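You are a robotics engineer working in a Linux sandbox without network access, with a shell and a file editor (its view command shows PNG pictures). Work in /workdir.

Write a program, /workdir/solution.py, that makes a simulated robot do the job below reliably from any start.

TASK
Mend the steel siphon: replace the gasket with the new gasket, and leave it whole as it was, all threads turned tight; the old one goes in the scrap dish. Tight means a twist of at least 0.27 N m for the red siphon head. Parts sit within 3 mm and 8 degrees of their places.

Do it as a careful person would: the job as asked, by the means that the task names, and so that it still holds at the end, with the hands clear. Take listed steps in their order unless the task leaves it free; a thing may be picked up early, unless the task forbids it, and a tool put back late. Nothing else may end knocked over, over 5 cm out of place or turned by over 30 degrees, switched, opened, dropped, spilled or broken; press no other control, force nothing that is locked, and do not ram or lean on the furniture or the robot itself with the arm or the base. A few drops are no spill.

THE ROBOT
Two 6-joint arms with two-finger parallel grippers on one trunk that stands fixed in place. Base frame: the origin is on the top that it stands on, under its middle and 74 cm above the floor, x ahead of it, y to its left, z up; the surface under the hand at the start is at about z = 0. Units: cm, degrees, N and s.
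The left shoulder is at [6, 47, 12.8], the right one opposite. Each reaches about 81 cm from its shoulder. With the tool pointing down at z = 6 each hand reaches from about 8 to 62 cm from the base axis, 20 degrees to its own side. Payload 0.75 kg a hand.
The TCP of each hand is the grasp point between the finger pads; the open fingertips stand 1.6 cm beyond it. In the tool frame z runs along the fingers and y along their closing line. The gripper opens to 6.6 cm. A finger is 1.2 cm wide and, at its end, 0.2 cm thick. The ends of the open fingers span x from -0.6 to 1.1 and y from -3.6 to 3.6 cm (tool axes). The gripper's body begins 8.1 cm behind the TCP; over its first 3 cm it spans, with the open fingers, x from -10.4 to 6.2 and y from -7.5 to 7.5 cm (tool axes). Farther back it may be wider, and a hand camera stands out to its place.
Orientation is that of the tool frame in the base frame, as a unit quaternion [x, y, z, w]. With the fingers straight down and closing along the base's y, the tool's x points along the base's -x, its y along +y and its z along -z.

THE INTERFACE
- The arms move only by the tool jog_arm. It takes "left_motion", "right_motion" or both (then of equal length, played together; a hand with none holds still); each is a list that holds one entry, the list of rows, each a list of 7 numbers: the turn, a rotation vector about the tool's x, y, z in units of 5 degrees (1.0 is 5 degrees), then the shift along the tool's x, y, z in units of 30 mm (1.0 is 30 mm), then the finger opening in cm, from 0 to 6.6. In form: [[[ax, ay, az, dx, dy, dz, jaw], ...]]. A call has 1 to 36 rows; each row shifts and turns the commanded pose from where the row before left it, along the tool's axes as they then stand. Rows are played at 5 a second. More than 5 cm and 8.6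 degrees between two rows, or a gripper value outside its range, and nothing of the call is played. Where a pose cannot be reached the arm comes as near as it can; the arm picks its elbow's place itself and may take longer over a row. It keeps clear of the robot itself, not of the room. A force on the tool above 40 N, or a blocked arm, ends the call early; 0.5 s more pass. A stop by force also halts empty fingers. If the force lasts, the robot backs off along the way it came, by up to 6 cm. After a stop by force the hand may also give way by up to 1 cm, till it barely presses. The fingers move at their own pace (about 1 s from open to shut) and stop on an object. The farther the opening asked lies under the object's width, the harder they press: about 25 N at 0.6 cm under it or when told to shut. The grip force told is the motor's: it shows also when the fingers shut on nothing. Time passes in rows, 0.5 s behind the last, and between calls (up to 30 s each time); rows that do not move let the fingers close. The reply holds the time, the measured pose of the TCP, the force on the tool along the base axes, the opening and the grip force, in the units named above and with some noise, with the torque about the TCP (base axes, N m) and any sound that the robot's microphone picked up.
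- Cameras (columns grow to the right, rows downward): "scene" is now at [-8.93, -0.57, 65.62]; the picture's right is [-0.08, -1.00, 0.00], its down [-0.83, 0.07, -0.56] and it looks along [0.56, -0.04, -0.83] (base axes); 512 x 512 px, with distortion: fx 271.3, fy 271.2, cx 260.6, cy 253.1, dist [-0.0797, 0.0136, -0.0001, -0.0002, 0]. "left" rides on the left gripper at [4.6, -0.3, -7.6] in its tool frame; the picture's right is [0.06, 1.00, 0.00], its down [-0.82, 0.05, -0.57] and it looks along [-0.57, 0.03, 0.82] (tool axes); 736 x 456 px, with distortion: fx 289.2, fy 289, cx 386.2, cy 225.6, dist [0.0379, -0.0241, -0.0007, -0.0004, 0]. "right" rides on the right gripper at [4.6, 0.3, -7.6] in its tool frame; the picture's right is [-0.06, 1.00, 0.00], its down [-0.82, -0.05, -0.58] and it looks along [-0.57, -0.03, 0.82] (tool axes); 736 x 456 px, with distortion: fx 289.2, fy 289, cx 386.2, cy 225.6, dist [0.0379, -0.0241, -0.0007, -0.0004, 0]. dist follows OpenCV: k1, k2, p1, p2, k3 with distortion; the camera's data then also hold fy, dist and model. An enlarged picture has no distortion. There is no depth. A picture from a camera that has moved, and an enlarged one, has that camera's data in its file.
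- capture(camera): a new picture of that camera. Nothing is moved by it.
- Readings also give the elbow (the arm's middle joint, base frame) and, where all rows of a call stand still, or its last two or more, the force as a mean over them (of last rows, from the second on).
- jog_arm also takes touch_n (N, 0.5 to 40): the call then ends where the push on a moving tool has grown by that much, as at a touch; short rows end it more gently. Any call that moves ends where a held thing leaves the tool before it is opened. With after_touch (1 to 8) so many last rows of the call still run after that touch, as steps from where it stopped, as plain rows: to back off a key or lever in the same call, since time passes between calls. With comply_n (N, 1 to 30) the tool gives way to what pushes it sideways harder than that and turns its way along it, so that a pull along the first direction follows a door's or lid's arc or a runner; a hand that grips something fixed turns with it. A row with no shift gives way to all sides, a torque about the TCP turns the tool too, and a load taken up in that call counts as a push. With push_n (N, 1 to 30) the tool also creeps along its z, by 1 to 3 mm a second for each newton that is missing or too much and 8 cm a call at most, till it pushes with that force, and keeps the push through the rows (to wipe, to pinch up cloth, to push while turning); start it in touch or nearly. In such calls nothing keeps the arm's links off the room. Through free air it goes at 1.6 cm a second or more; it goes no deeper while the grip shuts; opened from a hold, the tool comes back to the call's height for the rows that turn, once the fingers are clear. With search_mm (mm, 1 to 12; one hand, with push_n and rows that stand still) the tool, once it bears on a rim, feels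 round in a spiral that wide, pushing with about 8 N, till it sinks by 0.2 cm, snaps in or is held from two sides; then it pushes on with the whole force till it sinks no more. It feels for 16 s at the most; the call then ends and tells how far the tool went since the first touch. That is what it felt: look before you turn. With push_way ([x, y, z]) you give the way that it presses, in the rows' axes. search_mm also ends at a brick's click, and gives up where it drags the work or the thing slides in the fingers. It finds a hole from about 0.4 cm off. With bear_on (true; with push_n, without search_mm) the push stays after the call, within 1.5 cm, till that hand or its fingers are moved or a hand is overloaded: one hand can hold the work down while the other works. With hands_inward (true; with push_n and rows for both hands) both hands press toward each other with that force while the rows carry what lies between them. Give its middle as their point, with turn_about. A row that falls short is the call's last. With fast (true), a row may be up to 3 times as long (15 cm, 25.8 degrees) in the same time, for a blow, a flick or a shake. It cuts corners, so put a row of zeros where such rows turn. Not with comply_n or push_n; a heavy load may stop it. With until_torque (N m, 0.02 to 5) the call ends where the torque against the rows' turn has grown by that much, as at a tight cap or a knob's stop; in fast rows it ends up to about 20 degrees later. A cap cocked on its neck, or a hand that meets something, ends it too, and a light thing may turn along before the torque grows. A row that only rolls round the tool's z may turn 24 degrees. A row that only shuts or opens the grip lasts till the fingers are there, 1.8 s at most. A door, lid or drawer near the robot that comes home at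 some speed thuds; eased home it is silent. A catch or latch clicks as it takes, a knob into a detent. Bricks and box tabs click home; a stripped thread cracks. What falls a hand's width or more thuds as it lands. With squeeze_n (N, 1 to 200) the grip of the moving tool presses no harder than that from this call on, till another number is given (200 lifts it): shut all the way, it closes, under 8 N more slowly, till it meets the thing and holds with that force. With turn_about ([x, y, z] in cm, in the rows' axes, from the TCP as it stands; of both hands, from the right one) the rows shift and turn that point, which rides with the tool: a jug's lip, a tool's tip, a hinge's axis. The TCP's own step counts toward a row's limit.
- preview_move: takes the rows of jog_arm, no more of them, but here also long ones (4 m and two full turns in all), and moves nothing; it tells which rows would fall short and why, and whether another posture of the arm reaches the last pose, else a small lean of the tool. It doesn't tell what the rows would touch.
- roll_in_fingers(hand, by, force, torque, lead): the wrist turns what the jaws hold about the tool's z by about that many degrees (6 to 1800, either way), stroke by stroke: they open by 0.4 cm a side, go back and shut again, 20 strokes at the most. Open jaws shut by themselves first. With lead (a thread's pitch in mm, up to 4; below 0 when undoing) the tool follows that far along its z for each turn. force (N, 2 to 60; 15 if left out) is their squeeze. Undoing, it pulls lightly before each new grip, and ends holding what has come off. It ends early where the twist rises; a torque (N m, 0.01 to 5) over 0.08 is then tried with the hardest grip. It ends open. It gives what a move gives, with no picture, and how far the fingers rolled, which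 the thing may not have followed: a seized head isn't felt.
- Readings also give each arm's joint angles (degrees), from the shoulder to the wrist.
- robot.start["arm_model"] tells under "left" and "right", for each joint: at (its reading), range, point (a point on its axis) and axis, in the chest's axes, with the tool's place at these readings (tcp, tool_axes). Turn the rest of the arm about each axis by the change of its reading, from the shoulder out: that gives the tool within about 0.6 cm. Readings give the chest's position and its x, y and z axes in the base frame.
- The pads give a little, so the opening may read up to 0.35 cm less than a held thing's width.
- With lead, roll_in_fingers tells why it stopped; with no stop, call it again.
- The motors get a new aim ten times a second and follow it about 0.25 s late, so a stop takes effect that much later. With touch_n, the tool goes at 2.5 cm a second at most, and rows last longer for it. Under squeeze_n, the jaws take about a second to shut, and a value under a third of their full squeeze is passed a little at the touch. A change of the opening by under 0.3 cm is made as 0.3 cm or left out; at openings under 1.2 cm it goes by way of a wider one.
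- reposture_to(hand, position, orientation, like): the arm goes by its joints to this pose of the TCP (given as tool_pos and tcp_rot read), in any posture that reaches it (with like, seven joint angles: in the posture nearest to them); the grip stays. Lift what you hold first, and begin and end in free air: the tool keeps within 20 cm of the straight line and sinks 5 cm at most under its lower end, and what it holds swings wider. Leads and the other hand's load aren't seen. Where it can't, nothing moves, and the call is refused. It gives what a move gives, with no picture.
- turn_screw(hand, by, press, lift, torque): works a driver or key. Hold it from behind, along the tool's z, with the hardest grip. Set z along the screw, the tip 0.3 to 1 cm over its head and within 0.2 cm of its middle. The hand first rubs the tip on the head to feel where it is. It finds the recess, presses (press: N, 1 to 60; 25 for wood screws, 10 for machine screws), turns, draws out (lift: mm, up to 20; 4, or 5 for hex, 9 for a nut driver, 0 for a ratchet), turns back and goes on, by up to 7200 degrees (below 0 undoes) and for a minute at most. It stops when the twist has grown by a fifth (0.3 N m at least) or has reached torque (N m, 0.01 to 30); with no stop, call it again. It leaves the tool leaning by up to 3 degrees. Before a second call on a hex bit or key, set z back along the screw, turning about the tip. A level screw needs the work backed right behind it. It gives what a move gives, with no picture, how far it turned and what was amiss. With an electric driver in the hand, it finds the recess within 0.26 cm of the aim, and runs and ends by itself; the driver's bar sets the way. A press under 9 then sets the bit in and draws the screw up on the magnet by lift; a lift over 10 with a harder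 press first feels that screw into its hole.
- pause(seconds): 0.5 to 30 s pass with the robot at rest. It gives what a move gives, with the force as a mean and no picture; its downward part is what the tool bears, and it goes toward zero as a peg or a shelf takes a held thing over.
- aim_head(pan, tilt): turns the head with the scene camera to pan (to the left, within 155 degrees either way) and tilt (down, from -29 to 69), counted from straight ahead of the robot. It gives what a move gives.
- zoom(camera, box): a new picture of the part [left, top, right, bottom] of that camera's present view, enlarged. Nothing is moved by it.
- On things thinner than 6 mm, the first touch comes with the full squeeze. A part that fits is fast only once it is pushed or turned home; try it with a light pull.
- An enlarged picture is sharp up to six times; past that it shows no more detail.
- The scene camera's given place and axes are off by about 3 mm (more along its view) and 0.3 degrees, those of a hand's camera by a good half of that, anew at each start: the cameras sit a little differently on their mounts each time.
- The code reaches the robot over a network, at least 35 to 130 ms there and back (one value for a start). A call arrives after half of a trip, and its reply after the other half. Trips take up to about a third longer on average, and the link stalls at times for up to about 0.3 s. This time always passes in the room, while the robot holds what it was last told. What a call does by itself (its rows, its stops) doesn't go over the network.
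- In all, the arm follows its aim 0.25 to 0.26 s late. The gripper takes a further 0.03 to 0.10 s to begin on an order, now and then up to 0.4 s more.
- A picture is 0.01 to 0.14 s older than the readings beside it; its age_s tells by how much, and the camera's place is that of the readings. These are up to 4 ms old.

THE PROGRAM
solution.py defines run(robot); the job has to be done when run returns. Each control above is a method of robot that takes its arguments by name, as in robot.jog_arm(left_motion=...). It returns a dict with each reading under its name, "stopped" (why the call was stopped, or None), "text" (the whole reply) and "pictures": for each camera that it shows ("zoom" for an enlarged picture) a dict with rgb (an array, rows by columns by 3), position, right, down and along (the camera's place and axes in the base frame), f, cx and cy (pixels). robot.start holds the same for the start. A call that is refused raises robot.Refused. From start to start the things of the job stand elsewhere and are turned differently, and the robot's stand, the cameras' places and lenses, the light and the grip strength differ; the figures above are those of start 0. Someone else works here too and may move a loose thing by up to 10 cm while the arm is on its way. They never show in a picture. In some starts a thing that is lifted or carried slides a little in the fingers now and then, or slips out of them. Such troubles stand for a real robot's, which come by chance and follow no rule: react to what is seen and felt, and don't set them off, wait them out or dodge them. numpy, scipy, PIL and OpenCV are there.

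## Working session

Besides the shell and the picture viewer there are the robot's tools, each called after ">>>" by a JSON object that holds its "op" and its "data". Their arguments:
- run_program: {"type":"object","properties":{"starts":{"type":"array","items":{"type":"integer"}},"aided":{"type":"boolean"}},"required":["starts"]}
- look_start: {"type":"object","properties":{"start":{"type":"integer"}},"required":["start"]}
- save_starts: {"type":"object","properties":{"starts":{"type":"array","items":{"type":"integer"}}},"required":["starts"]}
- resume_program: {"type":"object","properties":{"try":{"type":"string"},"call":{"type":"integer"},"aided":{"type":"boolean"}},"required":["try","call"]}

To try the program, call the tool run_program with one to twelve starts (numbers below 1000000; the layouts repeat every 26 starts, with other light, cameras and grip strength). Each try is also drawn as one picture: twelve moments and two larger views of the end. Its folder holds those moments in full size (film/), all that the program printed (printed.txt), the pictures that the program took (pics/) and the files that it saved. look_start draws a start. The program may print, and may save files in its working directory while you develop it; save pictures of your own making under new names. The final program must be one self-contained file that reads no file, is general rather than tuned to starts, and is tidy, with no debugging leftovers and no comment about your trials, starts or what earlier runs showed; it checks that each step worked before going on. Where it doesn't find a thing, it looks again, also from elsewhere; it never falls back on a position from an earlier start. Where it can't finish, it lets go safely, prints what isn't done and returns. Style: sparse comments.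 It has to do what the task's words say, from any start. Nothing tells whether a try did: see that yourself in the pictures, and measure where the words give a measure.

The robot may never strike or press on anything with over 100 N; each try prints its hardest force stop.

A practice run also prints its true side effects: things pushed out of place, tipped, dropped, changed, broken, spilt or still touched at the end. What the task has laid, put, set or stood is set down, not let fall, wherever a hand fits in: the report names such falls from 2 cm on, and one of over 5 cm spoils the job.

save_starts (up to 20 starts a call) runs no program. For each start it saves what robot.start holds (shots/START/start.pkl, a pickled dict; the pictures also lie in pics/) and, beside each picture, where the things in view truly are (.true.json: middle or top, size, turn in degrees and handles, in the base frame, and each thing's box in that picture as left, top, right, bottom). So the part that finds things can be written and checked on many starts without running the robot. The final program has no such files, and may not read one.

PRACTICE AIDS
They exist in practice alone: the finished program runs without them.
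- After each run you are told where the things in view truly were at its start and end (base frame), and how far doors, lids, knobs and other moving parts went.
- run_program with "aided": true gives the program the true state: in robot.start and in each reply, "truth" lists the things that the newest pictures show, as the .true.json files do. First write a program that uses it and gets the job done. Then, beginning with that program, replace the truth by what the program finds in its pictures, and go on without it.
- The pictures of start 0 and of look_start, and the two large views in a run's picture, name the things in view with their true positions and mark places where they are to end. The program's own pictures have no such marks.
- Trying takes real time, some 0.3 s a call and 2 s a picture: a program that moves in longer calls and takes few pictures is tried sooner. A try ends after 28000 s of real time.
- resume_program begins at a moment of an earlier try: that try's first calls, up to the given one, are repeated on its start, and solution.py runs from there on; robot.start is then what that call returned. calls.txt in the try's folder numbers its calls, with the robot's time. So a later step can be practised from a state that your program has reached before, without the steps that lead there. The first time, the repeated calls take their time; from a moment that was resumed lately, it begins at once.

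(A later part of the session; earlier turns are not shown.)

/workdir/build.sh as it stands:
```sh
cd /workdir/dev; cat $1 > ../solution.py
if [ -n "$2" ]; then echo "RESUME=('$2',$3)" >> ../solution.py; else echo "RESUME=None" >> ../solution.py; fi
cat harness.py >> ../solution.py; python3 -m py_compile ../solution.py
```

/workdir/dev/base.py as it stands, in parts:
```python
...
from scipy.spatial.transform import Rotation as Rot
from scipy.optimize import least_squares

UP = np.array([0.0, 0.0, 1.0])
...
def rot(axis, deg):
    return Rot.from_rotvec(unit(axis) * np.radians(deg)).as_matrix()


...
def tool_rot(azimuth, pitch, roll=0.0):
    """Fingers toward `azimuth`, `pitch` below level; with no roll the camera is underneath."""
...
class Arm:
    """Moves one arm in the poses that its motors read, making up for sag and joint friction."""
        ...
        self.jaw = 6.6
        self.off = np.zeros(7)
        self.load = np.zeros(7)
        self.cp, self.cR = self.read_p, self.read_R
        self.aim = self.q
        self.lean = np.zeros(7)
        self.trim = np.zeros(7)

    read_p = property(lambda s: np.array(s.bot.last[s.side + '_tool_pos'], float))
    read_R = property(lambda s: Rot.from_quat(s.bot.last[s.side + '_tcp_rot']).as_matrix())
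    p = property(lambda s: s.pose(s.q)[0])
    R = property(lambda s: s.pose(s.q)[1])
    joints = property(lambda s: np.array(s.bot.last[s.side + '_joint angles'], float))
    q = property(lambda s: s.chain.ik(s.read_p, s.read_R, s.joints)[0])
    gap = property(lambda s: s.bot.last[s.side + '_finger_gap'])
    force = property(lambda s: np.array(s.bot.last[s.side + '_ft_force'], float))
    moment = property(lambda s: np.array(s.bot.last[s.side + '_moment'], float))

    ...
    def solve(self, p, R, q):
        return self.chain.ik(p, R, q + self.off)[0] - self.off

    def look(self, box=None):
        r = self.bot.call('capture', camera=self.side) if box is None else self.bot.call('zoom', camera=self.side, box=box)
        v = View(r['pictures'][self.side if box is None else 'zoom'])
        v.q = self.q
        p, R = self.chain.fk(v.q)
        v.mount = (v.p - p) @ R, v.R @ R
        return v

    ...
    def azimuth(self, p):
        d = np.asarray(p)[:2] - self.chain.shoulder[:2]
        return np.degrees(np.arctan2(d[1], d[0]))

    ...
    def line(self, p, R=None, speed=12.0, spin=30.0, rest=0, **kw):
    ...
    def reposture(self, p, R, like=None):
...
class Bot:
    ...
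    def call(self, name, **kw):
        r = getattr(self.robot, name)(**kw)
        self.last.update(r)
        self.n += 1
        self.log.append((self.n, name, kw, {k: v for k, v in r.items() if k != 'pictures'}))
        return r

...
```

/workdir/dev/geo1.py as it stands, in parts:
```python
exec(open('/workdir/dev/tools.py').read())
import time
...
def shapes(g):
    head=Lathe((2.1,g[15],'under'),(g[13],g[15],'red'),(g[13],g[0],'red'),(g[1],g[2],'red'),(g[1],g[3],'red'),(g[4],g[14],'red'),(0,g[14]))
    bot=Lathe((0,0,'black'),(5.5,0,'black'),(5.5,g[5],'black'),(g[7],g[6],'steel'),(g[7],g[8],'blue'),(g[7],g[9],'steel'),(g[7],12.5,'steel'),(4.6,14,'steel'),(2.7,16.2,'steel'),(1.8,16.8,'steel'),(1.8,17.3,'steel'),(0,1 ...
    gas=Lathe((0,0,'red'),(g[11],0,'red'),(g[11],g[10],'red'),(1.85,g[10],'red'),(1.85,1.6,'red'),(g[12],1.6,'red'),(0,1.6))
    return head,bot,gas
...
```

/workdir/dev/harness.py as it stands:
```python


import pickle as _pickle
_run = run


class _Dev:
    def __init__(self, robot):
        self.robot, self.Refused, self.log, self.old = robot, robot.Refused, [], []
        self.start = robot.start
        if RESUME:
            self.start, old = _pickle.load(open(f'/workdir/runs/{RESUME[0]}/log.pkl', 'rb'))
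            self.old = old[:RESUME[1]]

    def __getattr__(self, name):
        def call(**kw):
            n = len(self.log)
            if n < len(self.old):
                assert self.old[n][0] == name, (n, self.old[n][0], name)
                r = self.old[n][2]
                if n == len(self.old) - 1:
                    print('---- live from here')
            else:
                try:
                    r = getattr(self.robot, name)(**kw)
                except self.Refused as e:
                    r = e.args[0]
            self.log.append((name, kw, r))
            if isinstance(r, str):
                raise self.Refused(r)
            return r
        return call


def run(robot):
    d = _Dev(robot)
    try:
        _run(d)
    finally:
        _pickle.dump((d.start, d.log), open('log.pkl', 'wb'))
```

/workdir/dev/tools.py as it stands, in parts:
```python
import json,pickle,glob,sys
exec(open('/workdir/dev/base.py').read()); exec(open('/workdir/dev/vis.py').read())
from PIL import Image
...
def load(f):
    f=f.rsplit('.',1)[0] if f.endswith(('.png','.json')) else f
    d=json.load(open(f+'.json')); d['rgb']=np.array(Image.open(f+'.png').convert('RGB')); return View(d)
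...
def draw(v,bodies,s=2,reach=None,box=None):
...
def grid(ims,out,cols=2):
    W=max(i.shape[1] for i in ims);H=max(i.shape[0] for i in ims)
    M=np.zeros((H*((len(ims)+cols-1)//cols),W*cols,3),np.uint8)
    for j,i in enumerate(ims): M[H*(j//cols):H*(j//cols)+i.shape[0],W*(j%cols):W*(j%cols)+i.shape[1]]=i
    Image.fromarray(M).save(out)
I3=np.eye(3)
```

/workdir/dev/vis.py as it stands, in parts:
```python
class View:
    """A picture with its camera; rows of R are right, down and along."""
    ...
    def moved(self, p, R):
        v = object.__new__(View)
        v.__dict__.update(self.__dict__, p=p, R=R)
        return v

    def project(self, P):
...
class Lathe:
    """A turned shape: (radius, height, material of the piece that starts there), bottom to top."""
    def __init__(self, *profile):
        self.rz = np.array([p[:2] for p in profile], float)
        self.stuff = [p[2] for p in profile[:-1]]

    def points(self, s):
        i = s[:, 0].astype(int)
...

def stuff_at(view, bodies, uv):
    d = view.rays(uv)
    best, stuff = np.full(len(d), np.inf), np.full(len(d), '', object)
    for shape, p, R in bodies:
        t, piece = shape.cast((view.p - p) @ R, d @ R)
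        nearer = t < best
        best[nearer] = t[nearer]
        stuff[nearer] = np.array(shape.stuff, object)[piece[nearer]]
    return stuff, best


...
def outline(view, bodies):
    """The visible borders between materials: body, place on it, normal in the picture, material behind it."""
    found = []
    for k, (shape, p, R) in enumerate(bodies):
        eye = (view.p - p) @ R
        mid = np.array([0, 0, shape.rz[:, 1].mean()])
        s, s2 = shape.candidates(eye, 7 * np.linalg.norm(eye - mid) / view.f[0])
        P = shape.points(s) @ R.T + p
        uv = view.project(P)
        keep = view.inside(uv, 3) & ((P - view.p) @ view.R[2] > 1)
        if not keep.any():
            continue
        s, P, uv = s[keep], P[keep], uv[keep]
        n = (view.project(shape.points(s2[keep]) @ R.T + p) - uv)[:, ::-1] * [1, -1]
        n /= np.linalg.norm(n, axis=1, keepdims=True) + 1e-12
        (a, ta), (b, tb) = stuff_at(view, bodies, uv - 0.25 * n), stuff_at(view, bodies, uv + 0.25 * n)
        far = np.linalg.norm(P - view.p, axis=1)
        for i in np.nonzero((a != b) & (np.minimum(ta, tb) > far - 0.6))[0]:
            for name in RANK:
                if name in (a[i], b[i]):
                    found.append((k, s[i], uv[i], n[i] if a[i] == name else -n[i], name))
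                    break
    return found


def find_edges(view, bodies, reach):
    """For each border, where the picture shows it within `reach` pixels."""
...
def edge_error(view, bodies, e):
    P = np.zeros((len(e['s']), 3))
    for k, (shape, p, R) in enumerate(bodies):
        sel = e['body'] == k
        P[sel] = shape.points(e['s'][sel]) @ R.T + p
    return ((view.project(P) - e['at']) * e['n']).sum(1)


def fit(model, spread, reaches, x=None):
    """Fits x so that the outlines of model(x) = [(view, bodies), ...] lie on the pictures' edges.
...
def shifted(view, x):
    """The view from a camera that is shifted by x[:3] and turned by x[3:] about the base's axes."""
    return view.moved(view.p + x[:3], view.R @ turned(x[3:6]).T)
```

View /tmp/m.png

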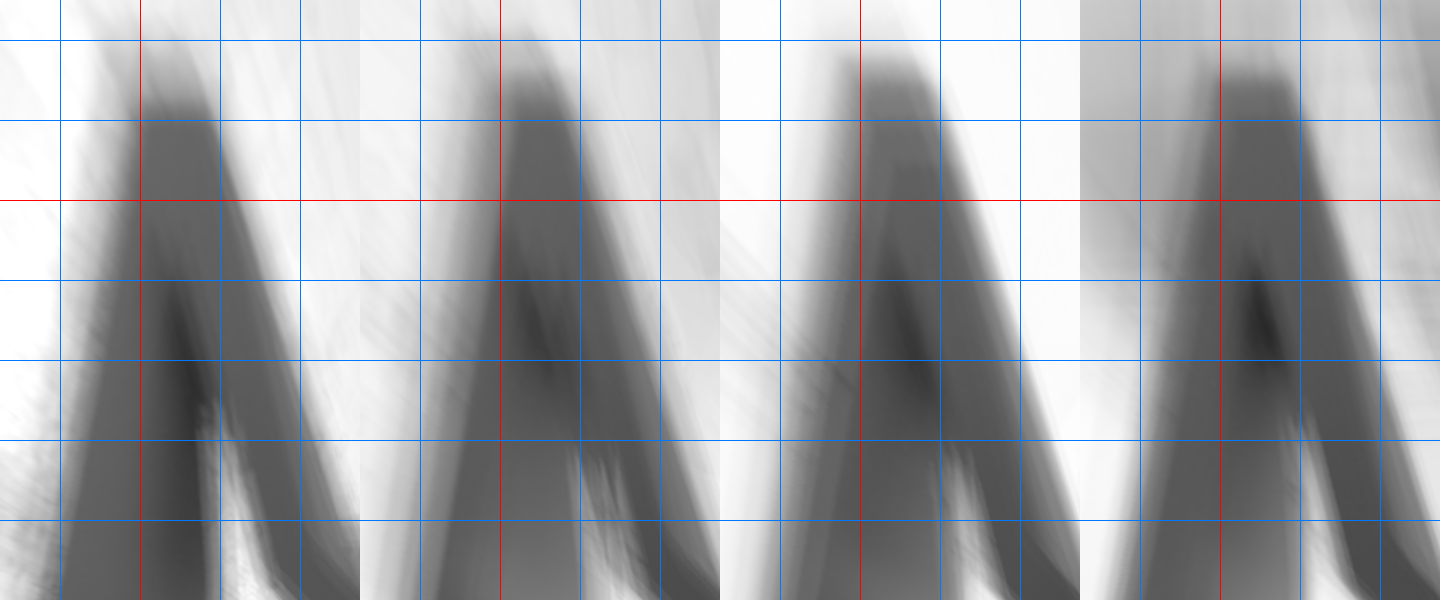

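```bash
cd /workdir; cp dev/vis.py dev/vis_old.py; python3 - <<'E'
s=open('/workdir/dev/vis.py').read()
a=s.index("def stuff_at(")
s=s[:a]+'''class Hull:
    """A convex shape of one material, given by its corners."""

    def __init__(self, corners, stuff):
        self.corners, self.stuff = np.array(corners, float), [stuff]
        self.hull = ConvexHull(self.corners)
        self.middle = self.corners.mean(0)

    def points(self, s):
        a, b = self.corners[s[:, 0].astype(int)], self.corners[s[:, 2].astype(int)]
        return a + s[:, 1:2] * (b - a)

    def candidates(self, eye, step):
        """Places (corner, fraction, corner) on the silhouette, each with a neighbour along its line."""
        facing = self.hull.equations @ np.append(eye, 1) > 0
        out = []
        for i, k in zip(*np.nonzero(facing[:, None] & ~facing[self.hull.neighbors])):
            a, b = np.delete(self.hull.simplices[i], k)
            n = int(np.clip(np.linalg.norm(self.corners[a] - self.corners[b]) / step, 1, 20))
            out += [(a, t, b) for t in (np.arange(n) + 0.5) / n]
        out = np.array(out).reshape(-1, 3)
        return out, out + [0, 0.01, 0]

    def cast(self, o, d):
        slope = d @ self.hull.equations[:, :3].T
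        with np.errstate(all='ignore'):
            t = -(self.hull.equations @ np.append(o, 1)) / slope
        near, far = np.where(slope < 0, t, -np.inf).max(1), np.where(slope >= 0, t, np.inf).min(1)
        return np.where((near > 0) & (near <= far), near, np.inf), np.zeros(len(d), int)


'''+s[a:]
s=s.replace("        self.stuff = [p[2] for p in profile[:-1]]\n","        self.stuff = [p[2] for p in profile[:-1]]\n        self.middle = np.array([0, 0, self.rz[:, 1].mean()])\n")
s=s.replace("""        mid = np.array([0, 0, shape.rz[:, 1].mean()])
        s, s2 = shape.candidates(eye, 7 * np.linalg.norm(eye - mid) / view.f[0])
""","""        if shape.stuff == ['unknown']:
            continue
        s, s2 = shape.candidates(eye, 7 * np.linalg.norm(eye - shape.middle) / view.f[0])
""")
s=s.replace("np.nonzero((a != b) & (np.minimum(ta, tb) > far - 0.6))[0]","np.nonzero((a != b) & (a != 'unknown') & (b != 'unknown') & (np.minimum(ta, tb) > far - 0.6))[0]")
open('/workdir/dev/vis.py','w').write(s)
b=open('/workdir/dev/base.py').read().replace("from scipy.optimize import least_squares","from scipy.spatial import ConvexHull")
open('/workdir/dev/base.py','w').write(b)
E
cat > /tmp/a.py <<'E'
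exec(open('/workdir/dev/tools.py').read())
S=[pickle.load(open(f'/workdir/shots/{i}/start.pkl','rb')) for i in range(26)]
def fingers(g,gap):
    xa,xb,zt,xc,T=g; xd=1.9
    out=[]
    for sg in (1,-1):
        tip=[(x,sg*y,zt) for x in (xa,xb) for y in (0,0.2)]; mid=[(x,sg*y,-2.0) for x in (xc,xd) for y in (0,T)]
        out.append((Hull(tip+mid,'black'),np.array([0,sg*gap/2,0]),I3))
        out.append((Hull([(x,sg*y,z) for x,y,z in [(xc-.2,-.1,-1.7),(xd+.2,-.1,-1.7),(xd+.2,T+.3,-1.7),(xc,T+.3,-1.7),(-2,-.1,-6),(4,-.1,-6),(4,5,-6),(-2,5,-6)]],'unknown'),np.array([0,sg*gap/2,0]),I3))
    return out
V=[]
for side in ('left','right'):
    for s in S:
        v=View(s['pictures'][side]); p=np.array(s[side+'_tool_pos']); R=Rot.from_quat(s[side+'_tcp_rot']).as_matrix()
        V.append(v.moved((v.p-p)@R,v.R@R))
g=np.array([-0.3,0.7,1.6,-0.8,1.0]); sp=np.array([.2,.2,.2,.2,.2,.2])
for it in range(4):
    X=[];Q=[]
    for v in V:
        F=fingers(g,6.6)
        x,q=fit(lambda x:[(shifted(v,x),F)],sp,[24,12,6,3]); X.append(x);Q.append(q)
    X=np.array(X); print(g,X.mean(0),X.std(0),np.sort(Q)[[0,1,5,26]])
    E=[find_edges(shifted(v,x),F,3) for v,x in zip(V,X)]
    from scipy.optimize import least_squares
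    from scipy.sparse import lil_matrix
    # linear joint solve with per-view elimination
    H=np.zeros((5,5));rhs=np.zeros(5)
    for v,x,e,q in zip(V,X,E,Q):
        if q<0.5: continue
        r=edge_error(shifted(v,x),F,e); w=1/(0.25+r**2)*0.3
        Jx=np.column_stack([(edge_error(shifted(v,x+d),F,e)-r)/1e-4 for d in 1e-4*np.eye(6)])
        Jg=np.column_stack([(edge_error(shifted(v,x),fingers(g+d,6.6),e)-r)/1e-4 for d in 1e-4*np.eye(5)])
        A=Jx.T@(w[:,None]*Jx)+np.diag(1/sp**2); Bm=Jx.T@(w[:,None]*Jg); a=Jx.T@(w*r)+x/sp**2
        H+=Jg.T@(w[:,None]*Jg)-Bm.T@np.linalg.solve(A,Bm); rhs+=Jg.T@(w*r)-Bm.T@np.linalg.solve(A,a)
    g=g-np.linalg.solve(H,rhs)
print(g); print(np.round(Q,2))
o=np.argsort(Q)
grid([draw(shifted(V[i],X[i]),fingers(g,6.6),s=2,reach=3,box=[190,130,590,330]) for i in (o[0],o[1],o[10],o[40])],'/tmp/m.png')
E
time python3 /tmp/a.py
```

```text
[-0.3  0.7  1.6 -0.8  1. ] [-0.039 -0.005 -0.041  0.006 -0.09  -0.003] [0.151 0.125 0.158 0.064 0.026 0.052] [0.582 0.621 0.707 0.789]
[-0.191  0.8    1.671 -0.786  0.281] [-0.009 -0.003 -0.017  0.008  0.034 -0.015] [0.143 0.122 0.146 0.122 0.06  0.14 ] [0.75  0.794 0.839 0.969]
[-0.122  0.863  1.689 -0.74   0.613] [ 0.058 -0.003  0.015  0.006  0.018 -0.015] [0.143 0.121 0.146 0.132 0.056 0.133] [0.783 0.783 0.879 0.983]
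[-0.119  0.864  1.686 -0.742  0.649] [ 0.061 -0.003  0.017  0.005  0.007 -0.014] [0.143 0.121 0.146 0.134 0.056 0.132] [0.78  0.783 0.879 0.983]
[-0.12   0.863  1.684 -0.744  0.647]
[1.   1.   1.   1.   0.98 0.97 0.98 1.   1.   1.   0.78 0.98 1.   0.84 0.98 1.   1.   1.   1.   0.95 1.   0.98 1.   1.   1.   1.   0.95 0.92 0.9  0.98 0.95 0.88 1.   0.91 1.   0.78 1.   0.86 0.9
 0.79 0.88 0.95 0.98 0.95 1.   0.97 0.92 0.98 0.97 0.97 0.95 0.9 ]
real	0m10.248s
user	0m9.986s
sys	0m0.312s
```

View /tmp/m.png

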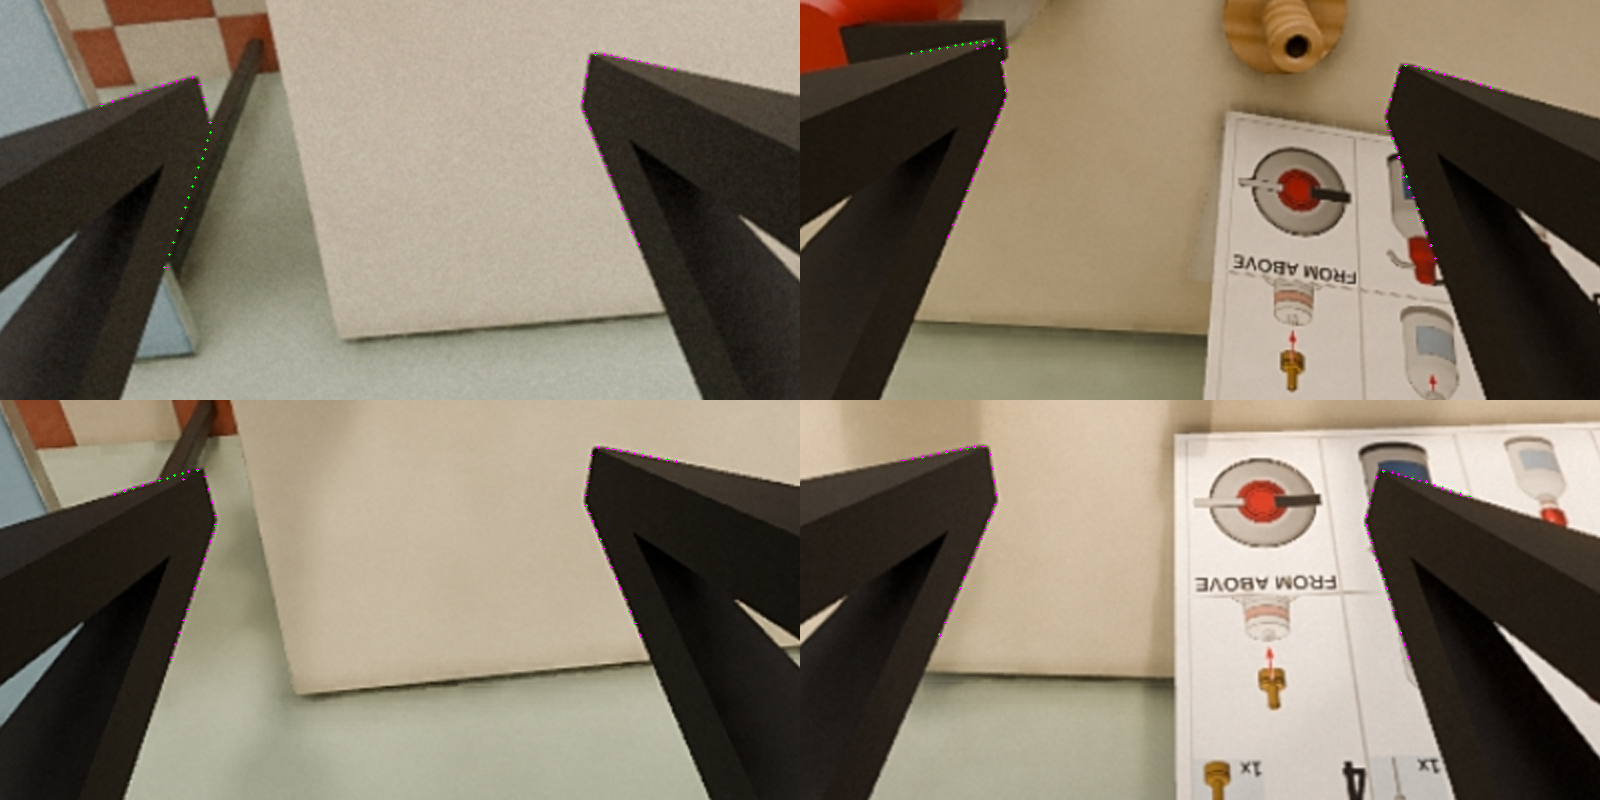

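```bash
cd /workdir
cat > dev/shapes.py <<'E'


def block(xs, ys, zs):
    return [(x, y, z) for x in xs for y in ys for z in zs]


HEAD = Lathe((2.1, 0, 'under'), (2.6, 0, 'red'), (2.6, 3.0, 'red'), (1.8, 4.4, 'red'), (1.8, 7.0, 'red'), (1.4, 7.4, 'red'), (0, 7.4))
LEVER = Hull(block([0], [-0.7, 0.7], [7.2, 7.6]) + block([6], [-0.7, 0.7], [6.0, 6.4]), 'black')
SPOUT = Hull(block([-1.5, -5], [-0.5, 0.5], [4.5, 5.5]) + block([-7], [-0.5, 0.5], [3, 4]), 'steel')
BOTTLE = Lathe((0, 0, 'black'), (5.5, 0, 'black'), (5.5, 1.33, 'black'), (5.22, 1.5, 'steel'), (5.22, 12.3, 'steel'), (4.9, 13.6, 'steel'),
               (4.0, 14.8, 'steel'), (2.6, 16.0, 'steel'), (1.85, 16.6, 'steel'), (1.85, 18.5, 'steel'), (1.3, 18.5, 'black'), (1.3, 16, 'black'), (0, 16))
GASKET = Lathe((0, 0, 'red'), (1.08, 0, 'red'), (1.08, 0.7, 'red'), (1.85, 0.7, 'red'), (1.85, 1.6, 'red'), (0, 1.6))
OLD = Lathe((0, 0, 'grey'), (1.08, 0, 'grey'), (1.08, 0.7, 'grey'), (1.85, 0.7, 'grey'), (1.85, 1.6, 'grey'), (0, 1.6))
TUBE = Lathe((0, -15, 'white'), (0.45, -15, 'white'), (0.45, 0, 'white'), (1.8, 0, 'white'), (1.8, 0.9, 'white'), (1.05, 0.9, 'brass'), (1.05, 2.2, 'brass'), (0.5, 2.2, 'coil'),(0.75, 2.21, 'coil'), (0.75, 4.4, 'coil'), (0, 4.4))
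I3 = np.eye(3)
E
cat > /tmp/a.py <<'E'
exec(open('/workdir/dev/tools.py').read()); exec(open('/workdir/dev/shapes.py').read())
s,l=pickle.load(open('/workdir/runs/025_start0/log.pkl','rb'))
ims=[]
for i,(name,kw,r) in enumerate(l):
    if i+1 in (331,333,335,337,348,362):
        T={t['name']:t for t in r['truth'] if 'centre' in t}; B=np.array(T['steel siphon bottle']['centre'])*[1,1,0]; h=T['red siphon head']
        Y=rot(UP,h['yaw']+180); H=B+[0,0,h['foot_top_z'][0]]
        bodies=[(BOTTLE,B,I3),(HEAD,H,I3),(LEVER,H,Y),(SPOUT,H,Y)]
        v=View(r['pictures']['zoom'])
        x,q=fit(lambda x:[(shifted(v,x),bodies[:2])],[.5,.5,.5,2,2,2],[60,40,20,10,5]); v=shifted(v,x)
        im=v.rgb.copy()
        for xx in range(-8,9):
            for u in v.project(np.array([[xx,0,z] for z in np.arange(0,9,1.)])@Y.T+H): cv2.circle(im,(int(u[0]),int(u[1])),2,(0,255,0) if xx else (0,0,255),-1)
        ims.append(im[::-1,::-1]); print(i+1,h['yaw'],q)
grid([ims[i] for i in (0,3)],'/tmp/m.png')
E
python3 /tmp/a.py
```

```text
331 -72.0 0.958904109589041
333 -87.0 0.89
335 -117.0 0.7767857142857143
337 -177.0 0.9550561797752809
348 93.0 0.8468468468468469
362 -86.0 0.918918918918919
```

View /tmp/m.png

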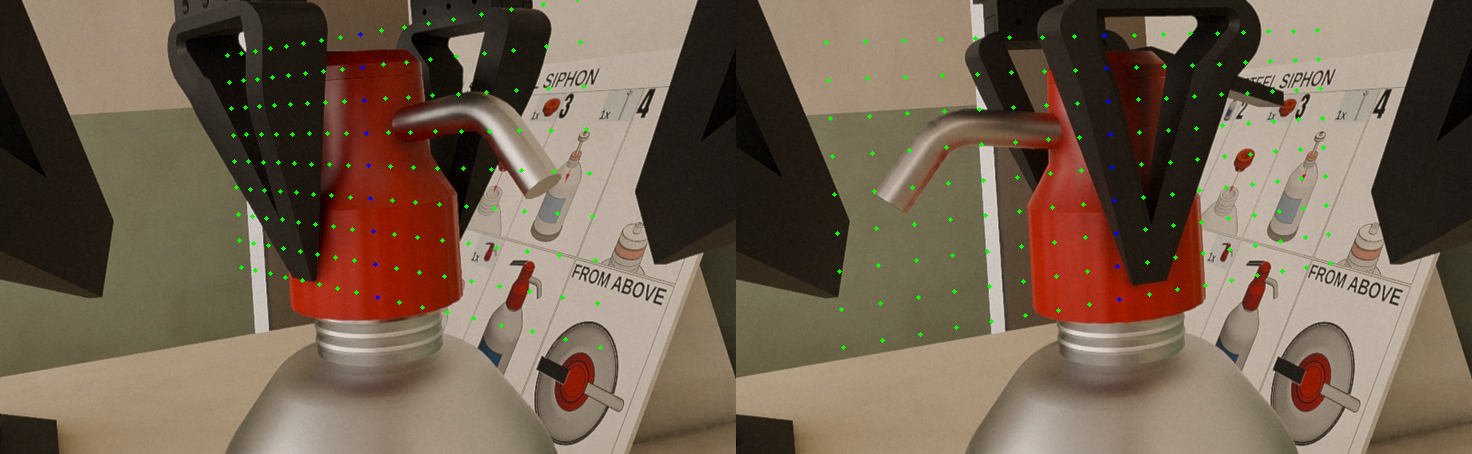

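```bash
cd /workdir; cat > dev/e9.py <<'E'

def run(robot):
    b=Bot(robot); L=Arm(b,'left'); Rr=Arm(b,'right')
    P=np.array([14,16,20.])
    Rr.reposture([13,-12,29],tool_rot(Rr.azimuth([13,-12]),35))
    for j in (-10,80):
        L.reposture(P,rot(UP,j)@tool_rot(0,90)); Rr.look()
    L.reposture([18,20,34],tool_rot(-75,20,180),like=[60,0,0,100,90,-30,90]); Rr.look()
    b.call('aim_head',pan=10,tilt=62); b.call('capture',camera='scene')
E
./build.sh "base.py vis.py shapes.py e9.py" && echo ok
```

```text
ok
```

>>> {"op": "run_program", "data": {"starts": [0], "aided": true}}

```text
start 0: the program ran to its end; ended at 9 s after 9 calls; force stops 0; side effects: none; picture: runs/026_start0/film.png
truly, at the start (base frame, cm): new gasket middle [18.1, 18.8, 0.8], turned 129.0 degrees; red siphon head middle [25.6, 4.5, 21.1], turned -90.0 degrees; scrap dish top [19.2, -22.6, 0.4], turned -63.0 degrees; steel siphon bottle middle [25.6, 5.0, 9.3], turned -90.0 degrees; tube stand middle [30.6, 25.0, 3.8], turned -90.0 degrees; leaflet middle [52.9, 38.8, 13.3], turned -93.0 degrees; scrap dish middle [19.2, -22.6, 1.3], turned -63.0 degrees
truly, at the end (base frame, cm): new gasket middle [18.1, 18.8, 0.8], turned 129.0 degrees; red siphon head middle [25.6, 4.5, 21.1], turned -90.0 degrees; scrap dish top [19.2, -22.6, 0.4], turned -63.0 degrees; scrap dish middle [19.2, -22.6, 1.3], turned -63.0 degrees; steel siphon bottle middle [25.6, 5.0, 9.3], turned -90.0 degrees; tube stand middle [30.6, 25.0, 3.8], turned -90.0 degrees
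```

```bash
cd /workdir; cat > /tmp/a.py <<'E'
exec(open('/workdir/dev/tools.py').read()); exec(open('/workdir/dev/shapes.py').read())
s,l=pickle.load(open('/workdir/runs/026_start0/log.pkl','rb'))
ims=[];last=None
for name,kw,r in l:
    if 'left_tool_pos' in r: last=r
    if name=='capture' and kw['camera']=='right' and len(ims)<2:
        v=View(r['pictures']['right']); p=np.array(last['left_tool_pos']); R=Rot.from_quat(last['left_tcp_rot']).as_matrix()
        ax=np.eye(3)[len(ims)]
        A,Z=np.meshgrid(np.arange(-14,14,0.04),np.arange(-26,3,0.04))
        uv=v.project((A[...,None]*ax+Z[...,None]*UP)@R.T+p).astype(np.float32)
        im=cv2.remap(v.rgb,uv[...,0],uv[...,1],cv2.INTER_CUBIC); im=(255*(im/255)**0.6).astype(np.uint8)
        for a in range(-12,14,4): cv2.line(im,(int((a+14)*25),0),(int((a+14)*25),725),(255,0,0) if a==0 else (0,120,255))
        for z in range(-24,3,4): cv2.line(im,(0,int((z+26)*25)),(700,int((z+26)*25)),(255,0,0) if z==0 else (0,120,255))
        ims.append(im); print((v.p-p)@R)
grid(ims,'/tmp/m.png')
E
python3 /tmp/a.py
```

```text
[ -3.375 -36.243 -10.559]
[ 36.288  -3.703 -10.439]
```

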